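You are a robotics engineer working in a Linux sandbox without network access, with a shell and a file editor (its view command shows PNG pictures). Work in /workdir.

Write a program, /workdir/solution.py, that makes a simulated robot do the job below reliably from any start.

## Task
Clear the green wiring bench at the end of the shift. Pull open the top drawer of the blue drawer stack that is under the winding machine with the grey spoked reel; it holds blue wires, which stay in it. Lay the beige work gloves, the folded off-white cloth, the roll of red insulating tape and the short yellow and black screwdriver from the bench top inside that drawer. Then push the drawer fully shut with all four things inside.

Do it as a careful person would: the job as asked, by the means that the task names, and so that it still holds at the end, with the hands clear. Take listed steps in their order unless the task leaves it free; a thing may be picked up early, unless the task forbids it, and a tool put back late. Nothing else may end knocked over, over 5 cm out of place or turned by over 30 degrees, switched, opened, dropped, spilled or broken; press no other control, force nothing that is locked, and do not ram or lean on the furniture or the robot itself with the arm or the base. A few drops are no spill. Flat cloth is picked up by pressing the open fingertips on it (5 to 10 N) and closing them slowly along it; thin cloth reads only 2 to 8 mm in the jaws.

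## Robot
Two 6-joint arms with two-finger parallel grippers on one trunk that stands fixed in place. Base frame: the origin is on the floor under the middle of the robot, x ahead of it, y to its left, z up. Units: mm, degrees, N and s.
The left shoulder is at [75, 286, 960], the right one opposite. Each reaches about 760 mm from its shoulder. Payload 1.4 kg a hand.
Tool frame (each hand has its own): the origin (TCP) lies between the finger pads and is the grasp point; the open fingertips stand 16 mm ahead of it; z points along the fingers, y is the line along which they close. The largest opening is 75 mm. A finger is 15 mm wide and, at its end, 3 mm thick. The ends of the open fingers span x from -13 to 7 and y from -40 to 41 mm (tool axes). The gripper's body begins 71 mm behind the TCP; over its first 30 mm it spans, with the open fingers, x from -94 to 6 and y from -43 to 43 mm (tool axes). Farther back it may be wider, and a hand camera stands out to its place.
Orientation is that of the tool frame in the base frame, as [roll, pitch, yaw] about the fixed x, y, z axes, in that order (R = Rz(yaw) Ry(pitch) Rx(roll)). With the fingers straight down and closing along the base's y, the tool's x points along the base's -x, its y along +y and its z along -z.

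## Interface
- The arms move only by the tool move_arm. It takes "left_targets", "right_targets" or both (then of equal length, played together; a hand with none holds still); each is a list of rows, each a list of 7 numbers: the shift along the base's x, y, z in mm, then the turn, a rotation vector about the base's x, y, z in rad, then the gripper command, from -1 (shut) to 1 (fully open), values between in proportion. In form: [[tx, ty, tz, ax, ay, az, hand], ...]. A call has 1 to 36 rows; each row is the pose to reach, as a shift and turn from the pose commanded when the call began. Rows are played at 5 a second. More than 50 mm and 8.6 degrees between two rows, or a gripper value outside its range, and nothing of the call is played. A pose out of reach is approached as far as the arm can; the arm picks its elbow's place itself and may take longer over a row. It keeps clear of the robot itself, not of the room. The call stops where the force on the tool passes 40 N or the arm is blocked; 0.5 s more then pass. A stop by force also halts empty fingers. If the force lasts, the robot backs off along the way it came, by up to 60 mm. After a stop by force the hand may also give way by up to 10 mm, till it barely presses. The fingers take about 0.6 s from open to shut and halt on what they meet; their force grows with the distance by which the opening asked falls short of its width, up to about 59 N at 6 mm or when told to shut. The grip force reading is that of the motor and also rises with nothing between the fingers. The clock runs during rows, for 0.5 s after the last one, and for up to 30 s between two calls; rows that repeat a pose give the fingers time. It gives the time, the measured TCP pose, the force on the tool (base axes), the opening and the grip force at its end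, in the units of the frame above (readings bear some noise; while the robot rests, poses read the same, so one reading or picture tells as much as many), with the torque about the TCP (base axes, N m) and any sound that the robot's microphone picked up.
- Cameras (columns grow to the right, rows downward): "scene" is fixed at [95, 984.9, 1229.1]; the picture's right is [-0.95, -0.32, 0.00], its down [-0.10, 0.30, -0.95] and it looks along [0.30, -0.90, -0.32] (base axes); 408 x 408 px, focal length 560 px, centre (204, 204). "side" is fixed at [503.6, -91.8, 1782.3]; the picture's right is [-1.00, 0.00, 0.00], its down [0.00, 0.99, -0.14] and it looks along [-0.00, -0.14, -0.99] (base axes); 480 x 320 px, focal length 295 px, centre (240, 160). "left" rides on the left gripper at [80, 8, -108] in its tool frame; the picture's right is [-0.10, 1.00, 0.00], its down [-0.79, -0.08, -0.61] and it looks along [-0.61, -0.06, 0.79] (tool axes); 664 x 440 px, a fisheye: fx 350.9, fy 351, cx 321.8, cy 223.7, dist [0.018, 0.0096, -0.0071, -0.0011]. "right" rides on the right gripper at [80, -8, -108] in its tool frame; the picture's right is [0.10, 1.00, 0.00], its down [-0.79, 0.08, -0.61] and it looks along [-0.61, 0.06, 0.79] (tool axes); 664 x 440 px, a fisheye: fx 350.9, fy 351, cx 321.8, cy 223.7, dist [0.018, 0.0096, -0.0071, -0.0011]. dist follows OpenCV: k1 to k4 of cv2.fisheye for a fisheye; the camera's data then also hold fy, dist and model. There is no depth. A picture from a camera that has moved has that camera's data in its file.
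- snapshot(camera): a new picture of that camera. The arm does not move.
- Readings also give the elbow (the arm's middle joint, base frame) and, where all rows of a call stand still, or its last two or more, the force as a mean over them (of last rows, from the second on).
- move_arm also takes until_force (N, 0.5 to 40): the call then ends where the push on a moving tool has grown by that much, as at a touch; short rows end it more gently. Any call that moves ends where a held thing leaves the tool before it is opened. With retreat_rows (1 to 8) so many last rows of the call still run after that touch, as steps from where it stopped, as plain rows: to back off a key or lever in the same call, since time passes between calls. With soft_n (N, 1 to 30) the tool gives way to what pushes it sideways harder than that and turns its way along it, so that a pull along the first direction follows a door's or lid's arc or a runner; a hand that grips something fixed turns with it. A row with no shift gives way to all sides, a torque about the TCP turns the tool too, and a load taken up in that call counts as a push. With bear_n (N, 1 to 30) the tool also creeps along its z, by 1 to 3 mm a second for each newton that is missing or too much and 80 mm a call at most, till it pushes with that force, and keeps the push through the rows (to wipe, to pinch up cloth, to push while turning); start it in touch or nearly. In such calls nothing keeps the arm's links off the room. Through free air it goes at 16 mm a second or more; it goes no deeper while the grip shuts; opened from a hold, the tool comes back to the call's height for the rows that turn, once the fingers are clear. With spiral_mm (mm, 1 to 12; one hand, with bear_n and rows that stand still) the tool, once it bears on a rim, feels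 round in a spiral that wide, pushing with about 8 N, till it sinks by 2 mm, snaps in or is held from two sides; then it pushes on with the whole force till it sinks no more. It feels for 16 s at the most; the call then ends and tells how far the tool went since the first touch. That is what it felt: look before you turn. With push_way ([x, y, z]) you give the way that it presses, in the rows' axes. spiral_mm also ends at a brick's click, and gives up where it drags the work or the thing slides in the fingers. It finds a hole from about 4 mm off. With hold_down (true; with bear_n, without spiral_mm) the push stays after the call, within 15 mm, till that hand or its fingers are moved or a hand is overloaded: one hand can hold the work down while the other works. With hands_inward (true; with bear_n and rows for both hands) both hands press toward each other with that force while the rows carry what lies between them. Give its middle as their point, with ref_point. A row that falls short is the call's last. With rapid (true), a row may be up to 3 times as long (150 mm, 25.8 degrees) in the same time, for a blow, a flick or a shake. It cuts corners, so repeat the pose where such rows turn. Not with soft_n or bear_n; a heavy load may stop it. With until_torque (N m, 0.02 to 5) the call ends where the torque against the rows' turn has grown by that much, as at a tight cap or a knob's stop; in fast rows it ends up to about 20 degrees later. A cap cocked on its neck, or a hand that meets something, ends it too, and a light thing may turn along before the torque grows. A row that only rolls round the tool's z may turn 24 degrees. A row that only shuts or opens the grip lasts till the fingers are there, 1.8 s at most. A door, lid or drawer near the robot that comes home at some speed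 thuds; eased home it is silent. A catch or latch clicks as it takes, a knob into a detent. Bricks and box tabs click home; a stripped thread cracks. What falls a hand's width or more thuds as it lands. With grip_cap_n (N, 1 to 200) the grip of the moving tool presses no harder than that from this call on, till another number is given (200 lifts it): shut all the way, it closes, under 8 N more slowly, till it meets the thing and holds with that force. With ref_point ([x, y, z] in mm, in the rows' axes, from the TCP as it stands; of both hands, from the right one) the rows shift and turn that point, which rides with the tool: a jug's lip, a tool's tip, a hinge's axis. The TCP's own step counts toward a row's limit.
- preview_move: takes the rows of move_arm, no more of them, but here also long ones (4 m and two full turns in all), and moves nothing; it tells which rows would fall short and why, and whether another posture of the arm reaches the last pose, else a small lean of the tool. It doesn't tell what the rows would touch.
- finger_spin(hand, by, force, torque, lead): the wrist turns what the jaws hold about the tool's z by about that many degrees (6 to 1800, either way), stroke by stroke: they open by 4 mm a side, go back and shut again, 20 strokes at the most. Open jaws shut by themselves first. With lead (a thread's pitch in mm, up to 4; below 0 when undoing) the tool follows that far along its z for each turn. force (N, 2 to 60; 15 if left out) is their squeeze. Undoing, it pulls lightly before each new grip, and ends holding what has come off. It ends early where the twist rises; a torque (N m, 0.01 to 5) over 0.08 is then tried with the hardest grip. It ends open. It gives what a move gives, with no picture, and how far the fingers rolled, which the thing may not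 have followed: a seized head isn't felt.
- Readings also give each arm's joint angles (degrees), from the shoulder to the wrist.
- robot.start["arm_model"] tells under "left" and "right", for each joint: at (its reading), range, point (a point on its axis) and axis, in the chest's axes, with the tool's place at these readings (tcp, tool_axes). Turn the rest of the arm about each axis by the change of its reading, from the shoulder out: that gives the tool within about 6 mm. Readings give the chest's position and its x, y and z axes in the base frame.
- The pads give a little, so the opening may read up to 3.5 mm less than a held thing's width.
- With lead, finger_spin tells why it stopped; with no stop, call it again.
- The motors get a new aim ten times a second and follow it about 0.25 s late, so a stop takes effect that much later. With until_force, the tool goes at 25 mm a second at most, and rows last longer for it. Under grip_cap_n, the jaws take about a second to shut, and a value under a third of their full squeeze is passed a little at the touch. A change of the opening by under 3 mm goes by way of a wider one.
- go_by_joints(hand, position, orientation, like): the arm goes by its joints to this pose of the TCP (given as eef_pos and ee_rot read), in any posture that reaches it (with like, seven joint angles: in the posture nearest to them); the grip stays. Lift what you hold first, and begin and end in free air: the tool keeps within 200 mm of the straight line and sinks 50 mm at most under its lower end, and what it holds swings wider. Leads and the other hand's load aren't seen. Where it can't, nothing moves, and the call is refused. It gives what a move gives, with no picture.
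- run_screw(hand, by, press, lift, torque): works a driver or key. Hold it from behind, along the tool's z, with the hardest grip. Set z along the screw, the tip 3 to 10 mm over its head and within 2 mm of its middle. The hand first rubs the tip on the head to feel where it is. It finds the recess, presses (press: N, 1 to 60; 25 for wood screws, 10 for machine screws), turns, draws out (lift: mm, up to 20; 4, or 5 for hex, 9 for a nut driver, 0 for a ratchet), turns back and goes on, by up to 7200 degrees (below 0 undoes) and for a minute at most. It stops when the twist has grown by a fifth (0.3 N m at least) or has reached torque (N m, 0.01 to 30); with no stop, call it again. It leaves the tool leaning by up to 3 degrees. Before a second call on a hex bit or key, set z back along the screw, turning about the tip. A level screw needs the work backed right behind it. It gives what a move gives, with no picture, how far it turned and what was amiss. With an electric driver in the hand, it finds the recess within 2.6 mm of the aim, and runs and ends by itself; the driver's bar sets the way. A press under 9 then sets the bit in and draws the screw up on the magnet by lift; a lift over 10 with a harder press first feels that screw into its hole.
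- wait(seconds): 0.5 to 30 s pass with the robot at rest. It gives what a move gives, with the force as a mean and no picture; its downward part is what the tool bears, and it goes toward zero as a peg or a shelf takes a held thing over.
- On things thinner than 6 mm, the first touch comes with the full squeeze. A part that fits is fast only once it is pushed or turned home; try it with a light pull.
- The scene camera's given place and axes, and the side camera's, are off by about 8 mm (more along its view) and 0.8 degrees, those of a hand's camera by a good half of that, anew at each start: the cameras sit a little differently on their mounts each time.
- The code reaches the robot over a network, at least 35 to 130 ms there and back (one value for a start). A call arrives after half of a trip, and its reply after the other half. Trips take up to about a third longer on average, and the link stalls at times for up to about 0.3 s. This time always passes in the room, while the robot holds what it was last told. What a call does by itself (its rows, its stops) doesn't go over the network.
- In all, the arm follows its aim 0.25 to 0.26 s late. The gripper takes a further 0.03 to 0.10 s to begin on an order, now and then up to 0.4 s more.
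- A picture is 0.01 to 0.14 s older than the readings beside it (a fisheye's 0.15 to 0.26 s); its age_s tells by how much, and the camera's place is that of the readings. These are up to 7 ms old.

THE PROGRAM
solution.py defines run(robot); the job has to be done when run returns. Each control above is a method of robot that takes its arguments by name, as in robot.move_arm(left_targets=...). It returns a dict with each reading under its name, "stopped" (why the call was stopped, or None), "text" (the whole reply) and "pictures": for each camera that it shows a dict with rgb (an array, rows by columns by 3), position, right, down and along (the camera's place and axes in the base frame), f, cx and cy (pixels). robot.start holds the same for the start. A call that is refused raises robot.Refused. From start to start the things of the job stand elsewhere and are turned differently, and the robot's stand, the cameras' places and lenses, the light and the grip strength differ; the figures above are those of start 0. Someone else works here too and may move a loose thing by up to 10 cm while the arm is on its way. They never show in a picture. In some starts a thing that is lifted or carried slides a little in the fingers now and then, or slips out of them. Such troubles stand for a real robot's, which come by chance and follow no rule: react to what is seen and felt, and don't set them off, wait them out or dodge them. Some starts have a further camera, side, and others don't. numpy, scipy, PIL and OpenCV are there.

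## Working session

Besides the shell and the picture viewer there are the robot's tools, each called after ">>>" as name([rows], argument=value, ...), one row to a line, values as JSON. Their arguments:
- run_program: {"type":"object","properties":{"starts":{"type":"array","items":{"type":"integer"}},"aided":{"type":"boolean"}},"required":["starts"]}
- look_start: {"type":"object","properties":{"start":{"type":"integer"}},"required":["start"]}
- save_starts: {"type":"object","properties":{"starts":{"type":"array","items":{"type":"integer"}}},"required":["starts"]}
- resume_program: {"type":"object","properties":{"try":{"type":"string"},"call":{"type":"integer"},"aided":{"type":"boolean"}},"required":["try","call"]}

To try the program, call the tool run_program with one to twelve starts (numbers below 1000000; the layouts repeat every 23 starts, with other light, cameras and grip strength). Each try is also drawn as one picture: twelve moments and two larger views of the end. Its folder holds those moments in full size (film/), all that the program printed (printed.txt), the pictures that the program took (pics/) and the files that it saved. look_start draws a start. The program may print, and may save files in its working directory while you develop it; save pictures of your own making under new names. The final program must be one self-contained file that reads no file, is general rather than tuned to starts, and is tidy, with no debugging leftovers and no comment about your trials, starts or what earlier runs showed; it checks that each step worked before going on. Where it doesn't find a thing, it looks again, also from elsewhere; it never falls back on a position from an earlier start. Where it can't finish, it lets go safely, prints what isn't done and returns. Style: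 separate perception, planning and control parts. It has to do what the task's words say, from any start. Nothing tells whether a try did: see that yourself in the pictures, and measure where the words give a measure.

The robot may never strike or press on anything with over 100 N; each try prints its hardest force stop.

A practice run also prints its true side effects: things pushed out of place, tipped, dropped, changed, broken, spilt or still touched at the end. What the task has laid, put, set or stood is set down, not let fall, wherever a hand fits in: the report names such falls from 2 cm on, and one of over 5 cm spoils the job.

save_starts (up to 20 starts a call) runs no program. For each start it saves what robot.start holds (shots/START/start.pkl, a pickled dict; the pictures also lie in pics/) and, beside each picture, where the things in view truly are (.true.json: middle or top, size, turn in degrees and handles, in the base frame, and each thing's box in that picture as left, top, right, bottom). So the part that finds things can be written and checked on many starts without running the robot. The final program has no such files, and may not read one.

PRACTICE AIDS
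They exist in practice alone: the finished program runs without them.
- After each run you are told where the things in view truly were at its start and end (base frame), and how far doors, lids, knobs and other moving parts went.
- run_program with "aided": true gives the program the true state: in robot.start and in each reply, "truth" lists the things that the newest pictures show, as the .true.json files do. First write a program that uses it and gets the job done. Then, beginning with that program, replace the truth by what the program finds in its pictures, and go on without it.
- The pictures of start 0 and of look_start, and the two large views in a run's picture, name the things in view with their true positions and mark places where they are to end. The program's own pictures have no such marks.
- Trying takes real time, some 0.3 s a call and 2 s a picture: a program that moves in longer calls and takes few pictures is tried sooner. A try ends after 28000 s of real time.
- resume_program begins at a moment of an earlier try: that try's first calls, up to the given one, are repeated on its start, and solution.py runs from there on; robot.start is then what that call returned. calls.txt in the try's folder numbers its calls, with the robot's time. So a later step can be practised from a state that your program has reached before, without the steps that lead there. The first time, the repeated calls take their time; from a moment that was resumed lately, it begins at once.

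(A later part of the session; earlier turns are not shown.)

```bash
cd /workdir && cat src/e_job.py
```

```text
class Worker:
    """Both arms and the cameras, with what is known of the bench: how to go about and to look."""

    def __init__(self, robot):
        self.robot, self.eyes = robot, Eyes(robot)
        self.drawn = 0.0        # how far the drawer is out
        self.things = {}        # on the bench, as last seen
        self.laid = {}          # boxes round what lies in the drawer
        self.base, readings = self.find_base()
        self.hands = [Hand(robot, side, self.base, readings) for side in SIDES]
        self.working = self.hands[0]

    def find_base(self):
        """Where the robot stands. If that does not show, the hands are raised and turned for other views."""
        readings, shots = self.robot.start, self.robot.start["pictures"]
        for _ in range(3):
            base = self.eyes.find_base(shots, readings)
            if base:
                return base, readings
            rows = [[0, 0, 10 * i, 0, 0, 0.1 * i, 1] for i in range(1, 5)]
            readings = self.robot.move_arm(left_targets=rows, right_targets=rows)
            shots = {name: self.eyes.shoot(name) for name in shots}
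        raise Failure("the bench and its drawers were not found")

    def other(self, hand):
        return self.hands[hand is self.hands[0]]

    def room(self, hand, without=None, alone=False):
        """The obstacles for a hand; alone, with the other one at rest."""
        other = self.other(hand)
        boxes = {name: thing.box for name, thing in self.things.items()}
        boxes["handle"] = (-92, 92, self.drawn - 35, self.drawn + 7, HANDLE - 9, HANDLE + 9)
        return Room(self.base, self.drawn, [box for name, box in boxes.items() if name != without],
                    other.arm.balls(REST[other.side] if alone else other.posture))

    def choose(self, planner, without=None, hands=None):
        """The hand with the best plan and its key poses, or two Nones. The other hand goes to rest."""
        plans = [(hand, planner(self.room(hand, without, alone=True), hand)) for hand in hands or self.hands]
        plans = [(hand, plan) for hand, plan in plans if plan]
        if not plans:
            return None, None
        hand, plan = min(plans, key=lambda pair: pair[1].cost + 0.5 * (pair[0] is not self.working))
        self.rest(self.other(hand))
        self.working = hand
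        return hand, plan.poses

    def rest(self, hand):
        if travel(hand.posture, REST[hand.side]) > 60:
            self.working = hand
            self.go(hand, hand.arm.pose(REST[hand.side]))

    def go(self, hand, *poses):
        """Go through free air by way of some poses."""
        room, route = self.room(hand), [hand.posture]
        for pose in poses:
            leg = find_route(room, hand.arm, route[-1], hand.arm.posture(pose), hand.opening, hand.load)
            if leg is None:
                raise Setback(f"there is no free way for the {hand.side} arm")
            route += leg[1:]
        hand.follow(route)

    def back_off(self):
        """Set down whatever the working hand holds, and draw it back."""
        hand = self.working
        if hand.held in THINGS:
            hand.shift(hand.press(-UP, 7, hand.pose.p[2] - FLOOR, give=8) * UP)
        hand.let_go(max(hand.opening + 14, 36))
        if self.room(hand).clearance(hand.arm, hand.arm.posture(hand.pose), hand.opening) < 25:
            hand.along([hand.pose.backed(45)], 10)

    def look(self, hand, drawer_doubt=5.0):
        """Take a picture with a hand's camera, and mend by it the hand's pose and how far the drawer is out."""
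        picture = self.eyes.hand_picture(hand.side, self.eyes.shoot(hand.side), hand.pose, hand.opening, hand.doubt)
        move, fits = align([picture], borders_of(bench_bodies(self.drawn)), bench_solids(self.drawn),
                           (0, drawer_doubt * (self.drawn > 0), 0))
        picture.fits = fits
        if fits.sum() < 20:
            picture.error = np.zeros(6)
        else:
            hand.mend(picture.error, 0.3)
            self.drawn += move[1]
        return picture

    def sight(self, picture, names):
        """Note where a picture shows some things on the bench. Returns the names of those that it shows."""
        found = []
        for name in names:
            others = [thing.box for other, thing in self.things.items() if other == "gloves" != name]
            thing = find_thing(picture, name, bench_solids(self.drawn) + others)
            if thing:
                self.things[name] = thing
                found.append(name)
        return found

    def view(self, area, height, used=None, hands=None, near=None):
        """A picture of a level area, taken away from the used places; its own is added to them."""
        used = [] if used is None else used
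        hand, poses = self.choose(lambda room, hand: plan_view(
            room, hand.arm, area, height, hand.posture if near is None else near, used), hands=hands)
        if not hand:
            raise Setback("no hand can get a view")
        used.append(poses[0].p)
        self.go(hand, poses[0])
        hand.set_width(FULL_OPENING)
        return self.look(hand)

    def search_bench(self, name):
        """Look for a thing where it last was and then all over the bench, twice. Returns whether it was found."""
        last, used = self.things.pop(name, None), []
        areas = [box_round(last.middle[None], 130)] if last else []
        for area in areas + 2 * BENCH_AREAS:
            picture = self.view(area, TOP, used)
            if name in self.sight(picture, [other for other in THINGS if other not in self.laid]):
                return True
        return False

    def search_drawer(self, name, views):
        """A box round a thing in the drawer, or None if a number of views do not show it."""
        used = []
        for _ in range(views):
            box = find_in_drawer(self.view(open_floor(self.drawn, 30), FLOOR, used), name, self.drawn)
            if box:
                return box
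        return None


# =============================================================================
# The job
# =============================================================================

class Job(Worker):
    def do(self):
        """Do the job. Returns what is not done."""
        if not self.attempt(self.open_drawer, 4):
            return ["the drawer is not open, and nothing is laid in it"]
        for name in THINGS:
            if name not in self.things:
                self.attempt(self.search_bench, 2, name)
        for name in 2 * THINGS:     # one thing may be in the way of another
            if name not in self.laid:
                self.attempt(self.put_away, 8, name)
        missing = [f"not in the drawer: the {name}" for name in THINGS if name not in self.laid]
        if missing or not self.attempt(self.shut_drawer, 4):
            missing.append("the drawer is not shut")
        for hand in self.hands:
            self.attempt(self.rest, 2, hand)
        return missing

    def attempt(self, step, tries, *arguments):
        """Do a step, again after each setback. Returns whether it was done."""
        for _ in range(tries):
            try:
                step(*arguments)
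                return True
            except Failure as failure:
                print(failure)
                return False
            except (Setback, self.robot.Refused) as setback:
                print(setback)
                with contextlib.suppress(Setback):
                    self.back_off()
        return False

    # ---- the drawer

    def take_handle(self, goals):
        """Grip the handle so as to move it to the first of some goals that can be reached."""
        for goal in goals:
            hand, poses = self.choose(lambda room, hand: plan_drawer(room, hand.arm, goal), "handle")
            if hand:
                break
        else:
            raise Failure("the drawer's handle is out of reach")
        planned = self.drawn
        self.go(hand, poses[0])
        hand.set_width(handle_opening(hand.aim))
        self.look(hand)
        hand.settle(poses[0].shifted((self.drawn - planned) * OUT))
        self.look(hand)
        on = poses[1].shifted((self.drawn - planned) * OUT)
        hand.along([on], 8)
        hand.settle(on)
        hand.grip("handle", 30)
        hand.aim = on
        return hand, poses[2:-1]

    @contextlib.contextmanager
    def moving_drawer(self, hand):
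        """Keep track of the drawer while a hand moves it, and let go of the handle at the end."""
        lead = hand.pose.p[1] - self.drawn
        try:
            yield
        finally:
            self.drawn = max(hand.pose.p[1] - lead, 0.1)
        hand.let_go(handle_opening(hand.aim))
        hand.along([hand.aim.backed(45)], 15)

    def open_drawer(self):
        if self.drawn < PULLS[-1] - 25:
            hand, poses = self.take_handle(PULLS)
            with self.moving_drawer(hand):
                hand.along(poses, 14)
                hand.settle(poses[-1], 4, 1)
            self.look(hand, 10)
        wires = self.search_drawer("wires", 3)
        if self.drawn < PULLS[-1] - 25 or not wires:
            raise Setback("the drawer with the blue wires is not open")
        self.laid["wires"] = wires

    def shut_drawer(self):
        hand, poses = self.take_handle([0])
        with self.moving_drawer(hand):
            hand.along([pose for pose in poses if pose.p[1] > 40] + [poses[-1].shifted(min(self.drawn, 40) * OUT)], 14)
            home = hand.press(-OUT, 16, 70, give=8, step=4)
            hand.shift(home / 2 * OUT)
        self.drawn = 0.1
        self.look(hand, 12)
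        if not home or self.drawn > 5:
            raise Setback("the drawer is not fully shut")
        self.drawn = 0.0

    # ---- the things

    def put_away(self, name):
        """Take a thing from the bench, lay it in the drawer, and see that it is there."""
        if name in self.suspects:
            self.suspects.remove(name)
            box = self.search_drawer(name, 1)
            if box:
                self.things.pop(name, None)
                self.laid[name] = box
                return
            self.things.pop(name, None)
        if name not in self.things and not self.search_bench(name):
            raise Failure(f"the {name} was not found")
        box = {"gloves": self.lay_gloves, "cloth": self.lay_cloth}.get(name, self.lay_small)(name)
        if not (find_in_drawer(self.look(self.working), name, self.drawn) or self.search_drawer(name, 2)):
            raise Setback(f"the {name} does not show in the drawer")
        self.laid[name] = box

    suspects = set()

    def lifted(self, name):
        """Note that a thing has left the bench: if it gets lost now, it may be anywhere."""
        del self.things[name]
        self.suspects.add(name)

    def close_in(self, hand, name, far, over):
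        """Come to the pose over a thing, following the thing as it is seen."""
        planned = self.things[name]
        self.go(hand, far)
        for _ in range(2):
            if not self.sight(self.look(hand), [name]):
                self.search_bench(name)
                raise Setback(f"the {name} is not where it was")
            goal = self.things[name].follow(planned, over)
            distance, angle = goal.gap(over)
            if distance > 25 or angle > 0.3:
                raise Setback(f"the {name} has moved")
            hand.along([goal])
            hand.settle(goal)

    def drag(self, name, planner):
        """Slide a thing over the bench with the shut fingers, and look where it has got to."""
        hand, poses = self.choose(planner, name)
        if not hand:
            raise Failure(f"the {name} is out of reach")
        far, over, on, end, _ = poses
        hand.set_width(0)
        self.close_in(hand, name, far, over)
        hand.press(-UP, HOVER - 14, HOVER + 30)
        hand.shift(end.p - on.p, 8)
        self.things[name] = replace(self.things[name], pose=self.things[name].pose.shifted(end.p - on.p))
        hand.shift(60 * UP)
        self.search_bench(name)

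    def reach(self, name, planner):
        """The hand and the key poses that take a thing from above; it is dragged nearer if need be."""
        for _ in range(4):
            if name not in self.things:
                raise Setback(f"the {name} is not where it was")
            thing = self.things[name]
            hand, poses = self.choose(lambda room, hand: planner(room, hand.arm, thing), name)
            if hand:
                return hand, poses
            self.drag(name, lambda room, hand: plan_fetch(room, hand.arm, name, thing))
        raise Failure(f"the {name} is out of reach")

    def come_down(self, hand, name, poses):
        """Bring the open fingers down on the bench at a thing. Returns how far they are pressed."""
        far, over, on = poses
        hand.set_width(grasp_opening(self.things[name]))
        self.close_in(hand, name, far, over)
        pressed = hand.press(-UP, HOVER - 14, HOVER + 25)
        if hand.pose.p[2] > on.p[2] + 11:
            raise Setback(f"the fingers did not get down at the {name}")
        return pressed

    def carry(self, hand, goal):
        """Take what is held to a pose over the drawer, keeping over the bench or the drawer."""
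        height = TOP + 40 - min(hand.load[:, 2] - hand.load[:, 3])
        corner = np.array([np.clip(hand.pose.p[0], -170, 170), EDGE - 30, height])
        plan = plan_passage(self.room(hand), hand.arm, hand.posture, hand.arm.posture(goal), corner,
                            hand.opening, hand.load)
        self.go(hand, *(plan.poses if plan else []), goal)
        self.look(hand)
        hand.settle(goal, 4, 1)

    def lay_gloves(self, name):
        def planner(room, hand):
            return plan_gloves(room, hand.arm, self.things[name], self.laid["wires"])

        hand, poses = self.choose(planner, name)
        if hand:
            picture = self.view(self.things[name].box, TOP, hands=[hand], near=hand.arm.posture(poses[0]))
            if not self.sight(picture, [name]) and not self.search_bench(name):
                raise Failure("the gloves were not found")
        gloves = self.things[name]
        if overhang(gloves)[1] < EDGE + 7:
            self.drag(name, lambda room, hand: plan_nudge(room, hand.arm, gloves))
            raise Setback("the gloves had to be drawn to the edge")
        hand, poses = self.choose(planner, name)
        if not hand:
            raise Failure("the gloves are out of reach")
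        before, on, lifted, along, out, hanging, down, back, clear = poses
        self.go(hand, before)
        hand.set_width(62)
        if not still_there(self.look(hand), gloves, bench_solids(self.drawn)):
            raise Setback("the gloves have moved")
        hand.settle(before)
        hand.press(unit(on.p - before.p), 28, 70)
        hand.settle(Pose(np.array([on.p[0], hand.pose.p[1] + 3, on.p[2]]), on.R))
        hand.grip(name, 200)
        self.lifted(name)
        hand.along([hand.aim.shifted(25 * UP), lifted], 10)
        hand.along([along, out, hanging.shifted(20 * UP + 25 * OUT)], 16)
        hand.along([hanging.shifted(20 * UP), hanging.shifted(-5 * UP)], 7)
        start, parts = hand.aim, np.linspace(0, 1, 15)[1:]
        hand.held = None
        hand.play([start.toward(down, part).shifted(12 * np.sin(np.pi * part) * OUT) for part in parts],
                  list(30 + 36 * parts))
        hand.along([back], 5)
        hand.along([clear])
        x = down.p[0] - on.p[0] + gloves.middle[0]
        return x - 135, x + 130, down.p[1] - 110, down.p[1] + 40, FLOOR, FLOOR + 26

    def lay_cloth(self, name):
        hand, poses = self.reach(name, plan_pinch)
        self.come_down(hand, name, poses)
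        hand.shift(-6 * UP, 5)
        hand.grip(name, 200, rows=12)
        grip, hand.load = hand.pose, np.array([[0, 0, -30, 45.0], [0, 0, -80, 45]])
        self.lifted(name)
        hand.along([hand.aim.shifted(shift) for shift in (40 * UP, 110 * UP + 10 * OUT, 160 * UP + 50 * OUT)], 12)
        plan = plan_spread(self.room(hand), hand.arm, grip, self.laid)
        if not plan:
            raise Setback("there is no place for the cloth")
        high, touching, half, down = plan.poses
        self.carry(hand, high)
        hand.along([touching], 15)
        hand.along([half, down], 10)
        hand.let_go(40)
        forward = unit((down.p - touching.p) * [1, 1, 0])
        hand.along([hand.aim.shifted(40 * UP + 10 * forward), half.shifted(130 * UP)], 15)
        return box_round((touching.p + down.p)[None] / 2, 70)

    def lay_small(self, name):
        hand, poses = self.reach(name, plan_grasp)
        hand.shift(self.come_down(hand, name, poses) * UP + 2 * UP)
        hand.grip(name, 25)
        grip, hand.load = hand.pose, np.array([[0, 0, -5, 32.0]])
        outline = self.things[name].outline - self.things[name].middle
        self.lifted(name)
        hand.shift(60 * UP, 12)
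        plan = plan_set_down(self.room(hand), hand.arm, grip, np.vstack([outline, -outline]), self.laid)
        if not plan:
            raise Setback(f"there is no place for the {name}")
        over, on = plan.poses
        self.carry(hand, over)
        depth = over.p[2] - on.p[2]
        hand.shift(hand.press(-UP, depth - 65, depth + 30, give=8) * 0.7 * UP)
        hand.let_go(hand.opening + 16)
        hand.shift(40 * UP, 8)
        hand.along([over])
        return box_round(on.p + outline @ (on.R @ grip.R.T).T)


def run(robot):
    try:
        missing = Job(robot).do()
    except Failure as failure:
        missing = [str(failure)]
    print("Not done: " + "; ".join(missing) if missing else "The bench is cleared and the drawer is shut.")
```

```bash
cd /workdir && cat src/b1_picture.py src/b2_bench.py
```

```text
# =============================================================================
# Perception: pictures, and fitting known edges to them
# =============================================================================

def ramp(value, zero, one):
    return np.clip((value - zero) / (one - zero), 0, 1)


def sample(image, pixels):
    """Values of an image at pixels (column, row) of any array shape; nan outside it."""
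    flat = np.nan_to_num(pixels.reshape(-1, 2), nan=-9.0)
    return ndimage.map_coordinates(image, flat.T[::-1], order=1, cval=np.nan).reshape(pixels.shape[:-1])


def hues(rgb):
    """Brightness, and the logarithms of red and of blue against green."""
    rgb = cv2.GaussianBlur(np.asarray(rgb, np.float32), (0, 0), 0.8) + 4
    return rgb[..., 1], np.log(rgb[..., 0] / rgb[..., 1]), np.log(rgb[..., 2] / rgb[..., 1])


def given_pose(data):
    axes = Rotation.from_matrix(np.array([data["right"], data["down"], data["along"]], float).T)
    return Pose(np.array(data["position"], float), axes.as_matrix())


class Camera:
    """A camera's lens, and its colour cast as the greys of its first picture show it."""

    def __init__(self, data):
        self.focal = np.array([data["f"], data.get("fy", data["f"])])
        self.middle = np.array([data["cx"], data["cy"]]) - 0.5
        self.bend = np.r_[np.array(data["dist"])[::-1], 1.0] if "dist" in data else None
        light, red, blue = hues(data["rgb"])
        self.cast = np.array([0.0, -0.05])
        for reach in (0.16, 0.1, 0.07):
            grey = (np.hypot(red - self.cast[0], blue - self.cast[1]) < reach) & (light > 60) & (light < 235)
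            if grey.sum() > 500:
                self.cast = np.array([np.median(red[grey]), np.median(blue[grey])])

    def pixels(self, seen):
        """Pixels of points in the camera's frame; nan for those behind the lens."""
        if self.bend is None:
            plane = seen[..., :2] / np.where(seen[..., 2:] > 1, seen[..., 2:], np.nan)
        else:
            radius = np.linalg.norm(seen[..., :2], axis=-1, keepdims=True) + 1e-9
            angle = np.arctan2(radius, seen[..., 2:])
            angle = np.where(angle < 1.5, angle, np.nan)
            plane = seen[..., :2] / radius * angle * np.polyval(self.bend, angle ** 2)
        return plane * self.focal + self.middle

    def colour_maps(self, rgb):
        """How much each pixel looks like each material."""
        light, red, blue = hues(rgb)
        red, blue = red - self.cast[0], blue - self.cast[1]
        warmth = red - blue
        green = ramp(red, -0.12, -0.28) * ramp(blue, 0.02, -0.10)
        shade = light / np.median(light[green > 0.8] if np.sum(green > 0.8) > 500 else light)
        plain = ramp(red, -0.14, -0.05) * ramp(blue, 0.08, 0.04) * ramp(warmth, 0.30, 0.20)
        beige = ramp(warmth, 0.15, 0.23) * ramp(warmth, 0.52, 0.44) * ramp(red, -0.02, 0.04) * ramp(blue, -0.07, -0.11)
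        white = plain * ramp(shade, 0.6, 0.85)
        return {
            "green": green, "grey": plain, "white": white, "beige": beige, "pale": np.maximum(white, beige),
            "blue": ramp(red, -0.20, -0.45) * ramp(blue, 0.08, 0.18),
            "violet": ramp(blue + 0.3 * red, 0.12, 0.26),
            "wood": ramp(warmth, 0.18, 0.44) * ramp(red, -0.05, 0.05) * ramp(red, 0.55, 0.40),
            "red": ramp(red, 0.20, 0.40) * ramp(blue, -0.32, -0.20),
            "yellow": ramp(-blue - 1.7 * red, 0.06, 0.22) * ramp(red, -0.12, -0.02) * ramp(blue, -0.28, -0.42),
            "cream": plain * ramp(warmth, 0.035, 0.075) * ramp(warmth, 0.22, 0.16) * ramp(shade, 0.6, 0.8),
            "dark": -1.5 * np.log(light),
        }


class Picture:
    """A picture as colour maps, with the camera's pose.

    That is off from the given one by an error: a turn about a pivot and a shift,
    which are expected to be as large as spread tells. align() finds the error.
    """

    def __init__(self, camera, rgb, given, pivot, spread):
        self.camera, self.given, self.pivot = camera, given, pivot
        self.spread = np.repeat(spread, 3)
        self.error = np.zeros(6)
        self.maps = camera.colour_maps(rgb)

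    @property
    def pose(self):
        return self.placed(self.error)

    def placed(self, error):
        swing = turn(error[:3])
        return Pose(self.pivot + swing @ (self.given.p - self.pivot) + error[3:], swing @ self.given.R)

    def project(self, points):
        return self.camera.pixels(self.pose.into(points))

    def look_up(self, material, points):
        return sample(self.maps[material], self.project(points))

    def blank_out(self, bodies):
        """Forget what the picture shows where some convex bodies are."""
        mask = np.zeros(self.maps["dark"].shape, np.uint8)
        for body in bodies:
            pixels = self.project(trace(silhouette(body, self.pose.p)))
            cv2.fillPoly(mask, [pixels[np.isfinite(pixels[:, 0])].astype(np.int32)], 1)
        mask = cv2.dilate(mask, np.ones((9, 9), np.uint8)) > 0
        for image in self.maps.values():
            image[mask] = np.nan


def box_corners(box):
    return np.array(list(itertools.product(box[:2], box[2:4], box[4:])), float)


def rings(centres, radii, axis):
    """Points round an axis; their hull is a cylinder or the like."""
    circle = heading(degrees(0, 350, 10)) @ tool_axes(axis, np.array([0.3, 0.5, 0.7])).T
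    return (np.asarray(centres, float)[:, None] + np.reshape(radii, (-1, 1, 1)) * circle).reshape(-1, 3)


def silhouette(body, eye):
    """The closed outline of the hull of some points as seen from eye, clockwise."""
    way = np.clip(eye, body.min(0), body.max(0)) - eye
    seen = (body - eye) @ tool_axes(way if way.any() else body.mean(0) - eye, np.array([0.3, 0.5, 0.7]))
    hull = cv2.convexHull((seen[:, :2] / seen[:, 2:]).astype(np.float32), returnPoints=False).ravel()
    return body[np.r_[hull, hull[0]]]


def trace(line, lead=0.0, step=2.0):
    """Evenly spaced points along a line of straight pieces."""
    lengths = np.r_[0, np.cumsum(np.linalg.norm(np.diff(line, axis=0), axis=1))]
    marks = np.arange(0.3, lengths[-1] - 0.2, step) + lead
    return np.stack([np.interp(marks, lengths, column) for column in line.T], -1)


def hidden(points, eye, boxes):
    """Whether one of some boxes stands between the eye and each point."""
    rays = np.where(np.abs(points - eye) < 1e-6, 1e-6, points - eye)
    covered = np.zeros(points.shape[:-1], bool)
    for box in boxes:
        low, high = (np.array(box[0::2]) + 2.5 - eye) / rays, (np.array(box[1::2]) - 2.5 - eye) / rays
        covered |= np.minimum(low, high).max(-1).clip(0) < np.maximum(low, high).min(-1).clip(None, 1)
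    return covered


@dataclass
class Border:
    """A line that has a material on its right as it is seen (or, with a sign of -1, on its left)."""
    line: np.ndarray
    material: str
    sign: int = 1
    loose: bool = False


class Edges:
    """Points on the borders that a picture should show.

    Where they show depends on a state: a level move (x, y, turn about a pivot)
    of the loose borders, followed by the picture's error.
    """

    def __init__(self, picture, borders, solids, pivot):
        self.picture, self.pivot = picture, pivot
        points, ahead = (np.vstack([trace(border.line, lead) for border in borders]) for lead in (0.0, 0.1))
        owners = np.repeat(np.arange(len(borders)), [len(trace(border.line)) for border in borders])
        pixels = picture.project(points)
        keep = np.flatnonzero(np.all(np.abs(pixels - picture.camera.middle) < picture.camera.middle + 30, 1))
        keep = keep[np.unique(np.c_[owners[keep], pixels[keep] // 6], axis=0, return_index=True)[1]]
        keep = keep[~hidden(points[keep], picture.pose.p, solids)]
        self.points, self.ahead, self.owners = points[keep], ahead[keep], owners[keep]
        self.materials, self.signs, self.loose = (np.array([getattr(border, field) for border in borders])[self.owners]
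                                                  for field in ("material", "sign", "loose"))

    def pixels(self, points, state):
        moved = level_pose(self.pivot + [*state[:2], 0], state[2]).out(points - self.pivot)
        seen = self.picture.placed(state[3:]).into(np.where(self.loose[:, None], moved, points))
        return self.picture.camera.pixels(seen)

    def measure(self, state, reach):
        """How the points move across their borders with the state, and how much
        like its border the picture looks at each whole offset from each point."""
        pixels = self.pixels(self.points, state)
        normals = unit(self.pixels(self.ahead, state) - pixels) @ [[0, -1], [1, 0]]
        steps = np.array([0.5, 0.5, 1e-3, 1e-3, 1e-3, 1e-3, 0.5, 0.5, 0.5])
        moved = np.array([self.pixels(self.points, state + step) for step in np.diag(steps)])
        jacobian = np.nan_to_num(np.sum((moved - pixels) * normals, -1).T / steps)
        spots = pixels[:, None] + np.arange(-reach - 3, reach + 4)[:, None] * normals[:, None]
        profiles = np.zeros(spots.shape[:2])
        for material in set(self.materials):
            mine = self.materials == material
            profiles[mine] = sample(self.picture.maps[material], spots[mine]) * self.signs[mine, None]
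        responses = ndimage.correlate1d(profiles, [0.25, 0.35, 0.4, 0, -0.4, -0.35, -0.25], axis=1)[:, 3:-3]
        return jacobian, np.nan_to_num(responses).clip(0, 1)

    def search(self, spread, reach=80):
        """The state that fits best among many likely ones, drawn ever closer round the best so far."""
        jacobian, responses = self.measure(np.zeros(9), reach)
        rng, best = np.random.default_rng(0), np.zeros((1, 9))
        for count, width, blur, keep in ((5000, 1.1, 7, 25), (120, 0.35, 4, 12), (150, 0.15, 2.5, 1)):
            tries = (best[:, None] + width * rng.normal(size=(len(best), count, 9))).reshape(-1, 9) * (spread > 0)
            offsets = np.clip(np.rint(tries * spread @ jacobian.T).astype(int) + reach, 0, 2 * reach)
            blurred = ndimage.gaussian_filter1d(responses, blur, axis=1, mode="constant")
            votes = blurred[np.arange(len(jacobian)), offsets].sum(1) * np.exp(-0.012 * np.sum(tries ** 2, 1))
            best = tries[np.argsort(-votes)[:keep]]
        return best[0] * spread

    def misses(self, state, reach):
        """The Jacobian, how far each border lies from its point in pixels, and how far to trust that."""
        jacobian, responses = self.measure(state, reach)
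        offsets = np.arange(-reach, reach + 1)
        peaks = np.argmax(responses * np.exp(-0.5 * (offsets / reach) ** 2), 1)
        near = responses ** 2 * (np.abs(offsets - offsets[peaks, None]) <= 2)
        misses = near @ offsets / (near.sum(1) + 1e-9)
        strong = (responses[np.arange(len(peaks)), peaks] > 0.35) & (np.abs(offsets[peaks]) < reach)
        return jacobian, misses, strong / (1 + (2 * misses / reach) ** 2)


def align(pictures, model, solids=(), freedom=(0, 0, 0), pivot=np.zeros(3)):
    """Fit the borders that model(eye) gives to some pictures, and set the pictures' errors.

    The loose borders may move by about as much as freedom tells. Returns their move
    (x, y, turn) and how many points fit on the fixed borders and on the loose ones.
    """
    views = [Edges(picture, model(picture.pose.p), solids, pivot) for picture in pictures]
    spread = np.concatenate([freedom, *(picture.spread for picture in pictures)])
    columns = [np.r_[0:3, 3 + 6 * i:9 + 6 * i] for i in range(len(views))]
    states = [np.r_[0, 0, 0, view.picture.error] if view.picture.error.any() else view.search(spread[mine])
              for view, mine in zip(views, columns)]
    for reach in (14, 10, 7, 5, 4, 4):
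        normal, pull, fits = np.eye(len(spread)), np.zeros(len(spread)), np.zeros(2, int)
        for view, mine, state in zip(views, columns, states):
            jacobian, misses, trust = view.misses(state, reach)
            rows = jacobian * spread[mine] * trust[:, None] / EDGE_NOISE
            normal[np.ix_(mine, mine)] += rows.T @ rows
            pull[mine] += rows.T @ ((misses + jacobian @ state) * trust / EDGE_NOISE)
            fits += np.bincount(view.loose[trust > 0.6], minlength=2)
        solution = np.linalg.solve(normal, pull) * spread
        states = [solution[mine] for mine in columns]
    for picture, state in zip(pictures, states):
        picture.error = state[3:]
    return states[0][:3], fits


# =============================================================================
# Perception: the gripper and the bench
# =============================================================================

def finger_line(side, opening):
    """The outline of a finger in the tool frame, clockwise as the hand's camera sees it."""
    return (FINGER * [1, side, 1] + [0, side * opening / 2, 0])[::side]


def gripper_bodies(opening):
    half = opening / 2 + 27
    return [finger_line(-1, opening), finger_line(1, opening), box_corners((-94, 8, -half, half, -101, -58))]


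def find_mount(camera, data, tool, opening):
    """The pose of a hand's camera in the tool frame, from where it shows the fingers."""
    given = tool.inverse() @ given_pose(data)
    picture = Picture(camera, data["rgb"], given, given.p, MOUNT_SPREAD)
    align([picture], lambda eye: [Border(finger_line(side, opening), "dark") for side in (-1, 1)])
    return picture.pose


def bench_solids(drawn):
    reels = [(x - radius, x + radius, back, front, z - radius, z + radius) for x, z, radius, back, front in REELS]
    return FURNITURE[:2] + MACHINES + reels + [moved_box(box, drawn * OUT) for box in DRAWER]


def bench_bodies(drawn):
    """Convex parts of the bench: points, a material, whether that is their own (1)
    or the one round them (-1), and whether they belong to the top drawer."""
    bar = rings(np.outer([-1, 1], BAR[0] * ALONG), BAR[1], ALONG)
    bodies = [(box_corners(MAT), "green", 1, False), (box_corners(BOARD), "wood", 1, False),
              (box_corners(MACHINES[0]), "green", -1, False), (box_corners(MACHINES[1]), "green", -1, False),
              (rings([FLANGE[:3]], FLANGE[3], OUT), "wood", 1, False), (box_corners(STACK), "blue", 1, False),
              (box_corners(DRAWER[0]) + drawn * OUT, "blue", 1, True),
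              (box_corners(LABELS[0]) + drawn * OUT, "blue", -1, True), (bar + [0, drawn, HANDLE], "blue", -1, True)]
    for drop in np.arange(3) * HANDLES[1]:
        bodies += [(box_corners(LABELS[1]) - drop * UP, "blue", -1, False),
                   (bar + (HANDLES[0] - drop) * UP, "blue", -1, False)]
    return bodies


def borders_of(bodies):
    """The model of some convex bodies that align() takes."""
    return lambda eye: [Border(silhouette(points, eye), *rest) for points, *rest in bodies]


def guess_bench(pictures):
    """The bench's pose in the pictures' frame to a few centimetres, by trying all against patches of colour."""
    def patch(xs, ys, zs, material, sign):
        return np.array(list(itertools.product(xs, ys, zs)), float), material, sign

    along = np.arange(-800, 250, 100)
    patches = [patch(along, [-50, -110], [800], "green", 1), patch(along, [10, 50], [800], "green", -1),
               patch([-300, -200, -100, 0, 100, 190, -620, -720], [-225], [820], "green", -1),
               patch([-400, -470, -540], [-190, -420], [800], "green", 1),
               patch([-190, -120, 120, 190], [-38], [700, 600, 500], "blue", 1),
               patch([-270, -350, -450], [-38], [700, 600, 500], "blue", -1),
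               patch([-290, -228, -166], [-252], [940, 1000, 1060], "wood", 1)]
    weights = [1.0 if picture.camera.bend is None else 0.5 for picture in pictures]
    maps = [{name: cv2.GaussianBlur(np.nan_to_num(picture.maps[name]), (0, 0), 2 / weight ** 2)
             for name in ("green", "blue", "wood")} for picture, weight in zip(pictures, weights)]

    def scores(places):
        total = np.zeros(len(places))
        cos, sin = np.cos(places[:, 2:]), np.sin(places[:, 2:])
        for points, material, sign in patches:
            x, y, z = points.T
            world = np.stack([places[:, :1] + cos * x - sin * y, places[:, 1:2] + sin * x + cos * y, z + 0 * cos], -1)
            for picture, colours, weight in zip(pictures, maps, weights):
                total += sign * weight * np.nansum(sample(colours[material], picture.project(world)), 1)
        return total

    places = np.stack(grid(np.arange(100, 900, 50), np.arange(-700, 701, 50), degrees(-20, 200, 7.5)), -1)
    in_front = np.sin(places[:, 2]) * places[:, 0] - np.cos(places[:, 2]) * places[:, 1]
    places = places[(in_front > 200) & (np.hypot(places[:, 0], places[:, 1]) < 950)]
    around = np.stack(grid(*[(-1, 0, 1)] * 3), -1) * [50, 50, 0.13]
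    for keep, scale in ((40, 0.5), (10, 0.25), (4, 0.12), (1, 0.0)):
        places = places[np.argsort(-scores(places))[:keep]]
        places = np.unique((places[:, None] + scale * around).reshape(-1, 3), axis=0)
    return level_pose([*places[0, :2], 0], places[0, 2])
```

```bash
cd /workdir && cat src/b3_things.py src/b4_eyes.py src/x_dev.py
```

```text
# =============================================================================
# Perception: the loose things
# =============================================================================

GRID = 4.0                              # mm between the points of a view from above
WORK_AREA = (-760, 250, -560, EDGE)
LEAST_DENSITY = {"gloves": 0.1, "cloth": 0.25, "tape": 0.15, "screwdriver": 0.008}
TELLTALES = {"gloves": ("beige", 3000), "cloth": ("cream", 2500), "tape": ("red", 500),     # colour, square mm
             "screwdriver": ("yellow", 90), "wires": ("violet", 1500)}


@dataclass
class Shape:
    """How a thing looks that lies on level ground, with its origin on the ground under its middle.

    Each part is a material, whether it is there (1) or not (-1), and points with their normals.
    The first part's material is the one that gives the thing away.
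    """
    corners: np.ndarray
    height: float
    symmetry: float         # the least turn that leaves it alike
    parts: list


@dataclass
class Thing:
    """A loose thing on the bench, as it was seen."""
    pose: Pose
    shape: Shape

    @property
    def middle(self):
        return self.pose.p

    @property
    def axis(self):
        return self.pose.R[:, 0]

    @property
    def place(self):
        return np.r_[self.middle[:2], bearing(self.axis)]

    @property
    def outline(self):
        return self.pose.out(self.shape.corners)

    @property
    def box(self):
        return *box_round(self.outline)[:4], TOP, TOP + self.shape.height

    def follow(self, earlier, pose):
        """A pose that was meant for an earlier sight of the thing, moved along with it."""
        spin = wrap(bearing(self.axis) - bearing(earlier.axis), min(self.shape.symmetry, np.pi) or 1e-9)
        return level_pose(self.middle, spin) @ pose.shifted(-earlier.middle)


def polygon(*corners):
    """A closed level line through some corners, anticlockwise."""
    return np.array([(x, y, 0) for x, y in corners + corners[:1]], float)


def rim(line, step):
    """Points along a closed level line, and its outward normals."""
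    points = trace(line, 0.0, step)
    return points, np.cross(unit(trace(line, 0.1, step) - points), UP)


def slab(line, height, step):
    """Points and normals on the top and the sides of an upright prism."""
    low, high = line.min(0), line.max(0)
    spots = np.stack(grid(*(np.linspace(a + 3, b - 3, int((b - a) / step) + 1) for a, b in zip(low[:2], high[:2]))), -1)
    spots = spots[[cv2.pointPolygonTest(line[:, :2].astype(np.float32), tuple(spot), False) > 0 for spot in spots]]
    points, normals = rim(line, step)
    return (np.vstack([np.c_[spots, np.full(len(spots), height)], points - 2 * normals + height / 2 * UP]),
            np.vstack([np.tile(UP, (len(spots), 1)), normals + 0.2 * UP]))


def surroundings(line, height, step, gap):
    """Points just outside an upright prism: on the ground if seen from their side, else level with its top."""
    points, normals = rim(line, step)
    points = points + gap * normals
    return np.vstack([points, points + height * UP]), np.vstack([normals, -normals]) + 0.3 * UP


def turned_part(*profile):
    """Points and normals on a body of revolution that lies along x; the profile gives x, radius and slope."""
    x, radius, slope = (np.repeat(column, 9)[:, None] for column in np.array(profile, float).T)
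    radial = np.tile(heading(degrees(-30, 210, 30))[:, [2, 0, 1]], (len(profile), 1))
    return x * ALONG + radius * radial + 16.5 * UP, unit(radial - slope * ALONG)


def tape_shape():
    circle = heading(degrees(0, 360, 20))
    up = np.tile(UP, (len(circle), 1))
    red = (np.vstack([22 * circle + 19 * UP, 29 * circle + 19 * UP, 31 * circle + 3 * UP, 31 * circle + 11 * UP]),
           np.vstack([up, up, circle, circle]))
    return Shape(31 * circle[:-1], 19, 0, [("red", 1, *red), ("red", -1, *surroundings(31 * circle, 19, 10, 3))])


def screwdriver_shape():
    """Its origin is under the middle of the handle."""
    line = polygon((-25, -17), (27, -17), (70, -3), (70, 3), (27, 17), (-25, 17))
    butt = turned_part((-24, 6, 4), (-21, 12, 1.2), (-17, 16, 0.5))
    collar = turned_part((20, 13, 0), (24, 13, 0), (27, 9, -5))
    grip = turned_part((-11, 17, 0), (-3, 17, 0), (5, 16.5, -0.1), (13, 14.5, -0.3))
    shaft = np.arange(34, 68, 3)[:, None] * ALONG + 15 * UP
    return Shape(line[:-1], 33, 2 * np.pi, [("yellow", 1, *np.hstack([butt, collar])), ("grey", 1, *grip),
                                            ("grey", 1, shaft, np.tile(UP, (len(shaft), 1))),
                                            ("green", 1, *surroundings(line, 25, 8, 5))])


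def gloves_shape():
    """The fingers point along x; the upper glove's thumb is on the side of y."""
    hand = polygon((-54, -63), (95, -63), (119, 8), (108, 50), (58, 52), (52, 70), (30, 72), (-10, 54), (-48, 54))
    cuff = polygon((-133, -70), (-56, -63), (-50, 54), (-127, 68))
    line = np.vstack([cuff[:1], hand[1:-1], cuff[3:]])
    return Shape(line[:-1], 26, 2 * np.pi, [("beige", 1, *slab(hand, 19, 14)), ("white", 1, *slab(cuff, 15, 20)),
                                            ("beige", -1, *surroundings(hand, 19, 12, 5))])


def cloth_shape(length, width):
    line = polygon((-1, -1), (1, -1), (1, 1), (-1, 1)) * [length / 2, width / 2, 0]
    return Shape(line[:-1], 14, np.pi / 2 if length == width else np.pi,
                 [("white", 1, *slab(line, 6, 12)), ("pale", -1, *surroundings(line, 8, 12, 5))])


SHAPES = {"gloves": [gloves_shape()], "tape": [tape_shape()], "screwdriver": [screwdriver_shape()],
          "cloth": [cloth_shape(*size) for size in ((130, 130), (130, 80), (90, 90), (190, 130), (255, 130))]}


def top_view(picture, material, area, height, solids):
    """A grid of points on a level area, and where the picture shows a material on them."""
    points = level_grid(area, height, GRID)
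    shown = picture.look_up(material, points) > 0.5
    shown &= unit(picture.pose.p - points)[..., 2] > 0.3
    shown[shown] = ~hidden(points[shown], picture.pose.p, solids)
    return points, shown


def likeness(picture, shape, places, solids=()):
    """For each place (x, y, turn) and each part of a shape that lies there on the bench:
    how much of it the picture shows, and how much of it looks right."""
    axes = turn(places[:, 2:] * UP)
    origins = np.c_[places[:, :2], np.full(len(places), TOP)][:, None]
    shown, right = [], []
    for material, sign, points, normals in shape.parts:
        points = points @ np.swapaxes(axes, 1, 2) + origins
        weights = ((unit(picture.pose.p - origins) @ axes)[:, 0] @ normals.T).clip(1e-6)
        values = picture.look_up(material, points)
        weights *= (np.isfinite(values) & ~hidden(points, picture.pose.p, solids)) / weights.sum(1, keepdims=True)
        shown.append(weights.sum(1))
        right.append(np.nansum(weights * (values if sign > 0 else 1 - values), 1))
    return np.array(shown).T, np.array(right).T


def settle_shape(picture, shape, places):
    """The place near one of some places where a shape fits the picture best and lies on the bench."""
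    size = np.linalg.norm(shape.corners, axis=1).max()
    around = np.stack(grid(*[(-1, 0, 1)] * 3), -1) * [0.15 * size, 0.15 * size, 0.3 * (shape.symmetry > 0)]
    for keep, scale in ((8, 0.5), (5, 0.3), (3, 0.2), (1, 0.12), (1, 0.07), (1, 0.04), (1, 0)):
        shown, right = likeness(picture, shape, places)
        front = places[:, 1] + np.max(turn(places[:, 2:] * UP)[:, 1] @ shape.corners.T, 1)
        places = places[np.argsort(np.sum(0.5 * shown - right, 1) + ramp(front - EDGE, 50, 90))[:keep]]
        places = np.unique((places[:, None] + scale * around).reshape(-1, 3), axis=0)
    return places[0]


def fit_thing(picture, shape, places, solids, least_shown):
    """A thing of a shape near one of some places, and how well it looks like one (0 if too little shows)."""
    place = settle_shape(picture, shape, places)
    shown, right = (values[0] for values in likeness(picture, shape, place[None], solids))
    matches = (right + 0.01) / (shown + 0.02)
    enough = min(shown[0], shown.mean()) > least_shown and shown.min() > least_shown - 0.45 and place[1] < EDGE
    DBG.append((place, shown, matches))
    return Thing(level_pose([*place[:2], TOP], place[2]), shape), enough * (matches.mean() + matches[0]) / 2


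def find_thing(picture, name, solids):
    """A thing that the picture shows well, anywhere on the bench, or None."""
    best, best_score = None, 0.72
    for rank, shape in enumerate(SHAPES[name]):
        points, mask = top_view(picture, shape.parts[0][0], WORK_AREA, TOP + shape.height / 2, solids)
        size = np.linalg.norm(shape.corners, axis=1).max()
        density = ndimage.gaussian_filter(mask.astype(float), size / 3 / GRID)
        peaks = (density == ndimage.maximum_filter(density, int(size / GRID))) & (density > LEAST_DENSITY[name])
        for spot in points[peaks][np.argsort(-density[peaks])][:3]:
            offsets = np.linspace(-0.6, 0.6, 9) * size
            places = np.stack(grid(spot[0] + offsets, spot[1] + offsets, np.arange(0, shape.symmetry + 0.01, 0.3)), -1)
            thing, score = fit_thing(picture, shape, places, solids, 0.75)
            if score - 0.1 * (rank > 0) > best_score:
                best, best_score = thing, score - 0.1 * (rank > 0)
        if best_score > 0.8:
            break
    return best


def track_thing(picture, thing, solids):
    """A thing where the picture shows it, at least in part, close to where it was seen before; or None."""
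    turns = (-0.25, 0, 0.25) if thing.shape.symmetry else [0]
    places = np.stack(grid(np.arange(-18, 19, 6), np.arange(-18, 19, 6), turns), -1) + thing.place
    seen, score = fit_thing(picture, thing.shape, places, solids, 0.42)
    return seen if score > 0.72 else None


def still_there(picture, thing, solids):
    """Whether a picture from any side agrees that a thing has not been moved along the bench."""
    offsets = np.arange(-110, 111, 10)
    places = thing.place + np.outer(offsets, ALONG)
    shown, right = likeness(picture, thing.shape, places, solids)
    scores = np.sum(right - 0.5 * shown, 1)
    DBG.append(scores)
    return scores[np.abs(offsets) <= 20].max() > scores.max() - 0.05


def open_floor(drawn, margin=0.0):
    """The part of the drawer's floor that is not under the bench, as a tall box."""
    return INSIDE[0] + margin, INSIDE[1] - margin, EDGE + margin, INSIDE[3] + drawn - margin, 0, 2 * TOP


def find_in_drawer(picture, name, drawn):
    """A box round what has the colour of a thing in the drawer, or None if there is too little of it."""
    material, least_area = TELLTALES[name]
    area = np.add(open_floor(drawn, 12)[:4], (0, 0, -50, 0))
    points, mask = top_view(picture, material, area, FLOOR + 12, bench_solids(drawn))
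    DBG.append((name, mask.sum() * GRID ** 2))
    if mask.sum() * GRID ** 2 < least_area:
        return None
    return box_round(np.percentile(points[mask], (3, 97), axis=0), 8)


DBG = []
# =============================================================================
# Perception: the cameras
# =============================================================================

class Eyes:
    """The robot's cameras, and where those of the hands sit on their grippers."""

    def __init__(self, robot):
        self.robot = robot
        start, shots = robot.start, robot.start["pictures"]
        self.cameras = {name: Camera(shot) for name, shot in shots.items()}
        self.mounts = {side: find_mount(self.cameras[side], shots[side], read_tool(start, side),
                                        start[f"{side}_opening"]) for side in SIDES}

    def shoot(self, name):
        return self.robot.snapshot(camera=name)["pictures"][name]

    def fixed_picture(self, name, shot, base):
        given = base @ given_pose(shot)
        return Picture(self.cameras[name], shot["rgb"], given, given.p, FIXED_SPREAD)

    def hand_picture(self, side, shot, tool, opening, doubt=1.0):
        """The picture of a hand that is taken to be at the pose tool."""
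        picture = Picture(self.cameras[side], shot["rgb"], self.mounts[side], tool.p, doubt * np.array(HAND_SPREAD))
        picture.blank_out(gripper_bodies(opening))
        picture.given = tool @ picture.given
        return picture

    def find_base(self, shots, readings):
        """The robot's base frame in the bench frame, or None if the bench does not show well."""
        def pictures(base):
            return [self.hand_picture(name, shot, base @ read_tool(readings, name), readings[f"{name}_opening"])
                    if name in SIDES else self.fixed_picture(name, shot, base) for name, shot in shots.items()]

        model = borders_of([(*body[:3], True) for body in bench_bodies(0)])
        base = guess_bench(pictures(level_pose(np.zeros(3), 0))).inverse()
        for freedom in ((25, 25, 0.05), (15, 15, 0.03)):
            move, fits = align(pictures(base), model, bench_solids(0), freedom)
            base = level_pose([*move[:2], 0], move[2]).inverse() @ base
        return base if fits.sum() > 500 else None




import pickle, time, traceback
np.set_printoptions(precision=1, suppress=True, linewidth=220)
REC=[]
def T(truth,name):
    for t in truth or []:
        if name in t['name'] and 'centre' in t: return t
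def true_base(truth):
    D=T(truth,'drawer'); a=unit(D['axis']); h=np.array(D['handles'][0])-a*D['now']; h[2]=0
    return Pose(h,np.array([[a[1],-a[0],0],a,UP]).T).inverse()
def tplace(t,B,n):
    c=B.out(t['centre'])
    if n=='screwdriver': ax=unit((c-B.out(t['handles'][0]))*[1,1,0]); return np.r_[(c-22*ax)[:2],bearing(ax)]
    if n=='cloth': o=B.out(t['corners']); return np.r_[c[:2],bearing(o[1]-o[0])]
    return np.r_[c[:2],bearing(B.R@heading(np.radians(t['yaw']))) if n=='gloves' else 0]
class Spy:
    """logs calls and records pictures"""
    def __init__(s,robot):
        s.r=robot; s.start=robot.start; s.Refused=robot.Refused; s.last=robot.start; s.n=0; s.job=None
        s.truth={}; s.keep(robot.start); s.base=true_base(s.truth.values()) if T(s.truth.values(),'drawer') else None
    def keep(s,r):
        for t in r.get('truth') or []:
            if 'centre' in t: s.truth[t['name']]=t
    def move_arm(s,**k):
        r=s.r.move_arm(**k); s.last=r; s.n+=1; s.keep(r)
        side='left' if 'left_targets' in k else 'right'; B=s.job.base
        rows=k[side+'_targets']; p=B@read_tool(r,side)
        F=np.array(r.get(side+'_mean force',r[side+'_ft_force']))
        ex=[a+':'+str(b)[:60] for a,b in r.items() if not a.startswith(('left_','right_','chest')) and a not in ('text','truth','pictures','clock','stopped','stops so far') and "allow" not in a and "stopped" not in a]
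        print(f"{'!' if r['stopped'] or ex else ' '} #{s.n} {r['clock']:.0f}s {side[0]} n{len(rows)} d={B.R@rows[-1][:3]} p={p.p} F={B.R@F} o={r[side+'_opening']} g={r[side+'_grasp_force']:.0f}",(r["stopped"] or "")[:90],*ex)
        return r
    def snapshot(s,camera):
        r=s.r.snapshot(camera=camera); s.n+=1; s.keep(r); s.shot=r
        return r
    def __getattr__(s,k): return getattr(s.r,k)
def show(spy,name):
    t=T(spy.truth.values(),name); B=spy.base
    if not t or not B: return ''
    if name=='cloth': return f"true {B.out(t['centre'])} top {t['top_z']} open {t['lies_open']}"
    return f"true {B.out(t['centre'])} tilt {t['tilt']} {t['foot_top_z']}"
def wrapm(cls,name,after=None,before=None):
    f=getattr(cls,name)
    def g(self,*a,**k):
        if before: before(self,*a,**k)
        r=f(self,*a,**k)
        if after: after(self,r,*a,**k)
        return r
    setattr(cls,name,g)
def _look_before(self,hand,*a): self._pre=(hand.pose,hand.doubt,self.drawn)
def _look(self,p,hand,*a):
    spy=self.robot; D=T(spy.truth.values(),'drawer')
    REC.append(dict(n=spy.n,cam=hand.side,pic=spy.shot['pictures'][hand.side],truth=list(spy.truth.values()),tool=self._pre[0],doubt=self._pre[1],drawn=self._pre[2],opening=hand.opening,things={k:(t.pose.p,t.pose.R) for k,t in self.things.items()},error=p.error,held=hand.held))
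    REC[-1]['tool']=(self._pre[0].p,self._pre[0].R)
    print(f"  look {len(REC)-1} #{spy.n} {hand.side[0]} at {hand.pose.p.round()} fits {p.fits} d {np.degrees(p.error[:3])} {p.error[3:]} sum {np.degrees(hand.error[:3])} {hand.error[3:]} drawn {self.drawn:.1f}",D['now'] if D else '')
def _sight(self,found,p,names):
    spy=self.robot; out=''
    for n in found:
        th=self.things[n]; me=np.r_[th.middle[:2],bearing(th.axis)]; out+=f' {n} ({me[0]:.0f} {me[1]:.0f} {np.degrees(me[2]):.0f})'
        t=T(spy.truth.values(),n)
        if t and spy.base: e=me-tplace(t,spy.base,n); out+=' e(%.0f %.0f %.0f)'%(e[0],e[1],np.degrees(wrap(e[2],th.shape.symmetry or 1e-9)))
    print('    sight',out,'' if len(names)>1 or found else 'NOT '+names[0])
wrapm(Worker,'look',_look,_look_before); wrapm(Worker,'sight',_sight)
wrapm(Hand,'press',lambda s,r,*a,**k:print('    press',np.array(s.trails)[-7:],'%.1f'%r,s.pose.p))
wrapm(Hand,'grip',lambda s,r,n,*a,**k:print('    grip',n,s.opening))
wrapm(Job,'put_away',lambda s,r,n:print('   laid',n,np.round(s.laid[n][:4]),show(s.robot,n)),lambda s,n:print('==',n,'#%d'%s.robot.n,s.robot.last['clock']))
for _n in ('open_drawer','shut_drawer','drag','search_bench','search_drawer'): wrapm(Job,_n,None,lambda s,*a,_n=_n:print('--',_n,*a[:1],'#%d'%s.robot.n))
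def _logf(name,fmt):
    f=globals()[name]
    def g(*a,**k):
        DBG.clear(); r=f(*a,**k); fmt(r,*a); return r
    globals()[name]=g
_logf('find_in_drawer',lambda r,*a:print('    in drawer',DBG,r and np.round(r[:4])))
_logf('still_there',lambda r,*a:print('    still',r,np.round(100*DBG[-1]).astype(int)))
for _n in ('plan_drawer','plan_gloves','plan_grasp','plan_pinch','plan_drag','plan_set_down','plan_spread'):
    _logf(_n,lambda r,room,arm,*a,_n=_n:r and print('   ',_n,'%.1f'%r.cost,r.poses[-1].p.round(),np.degrees(arm.posture(r.poses[-1])).round()))
_init=Worker.__init__
def _init2(self,robot):
    robot.job=self; _init(self,robot); print('base',self.base.p,np.degrees(bearing(self.base.R[:,0])).round(1),robot.base and robot.base.p)
Worker.__init__=_init2
_run=run
def run(robot):
    spy=Spy(robot)
    try: _run(spy); print('clock',spy.last['clock'],'calls',spy.n)
    finally: pickle.dump(REC,open('rec.pkl','wb'))
```

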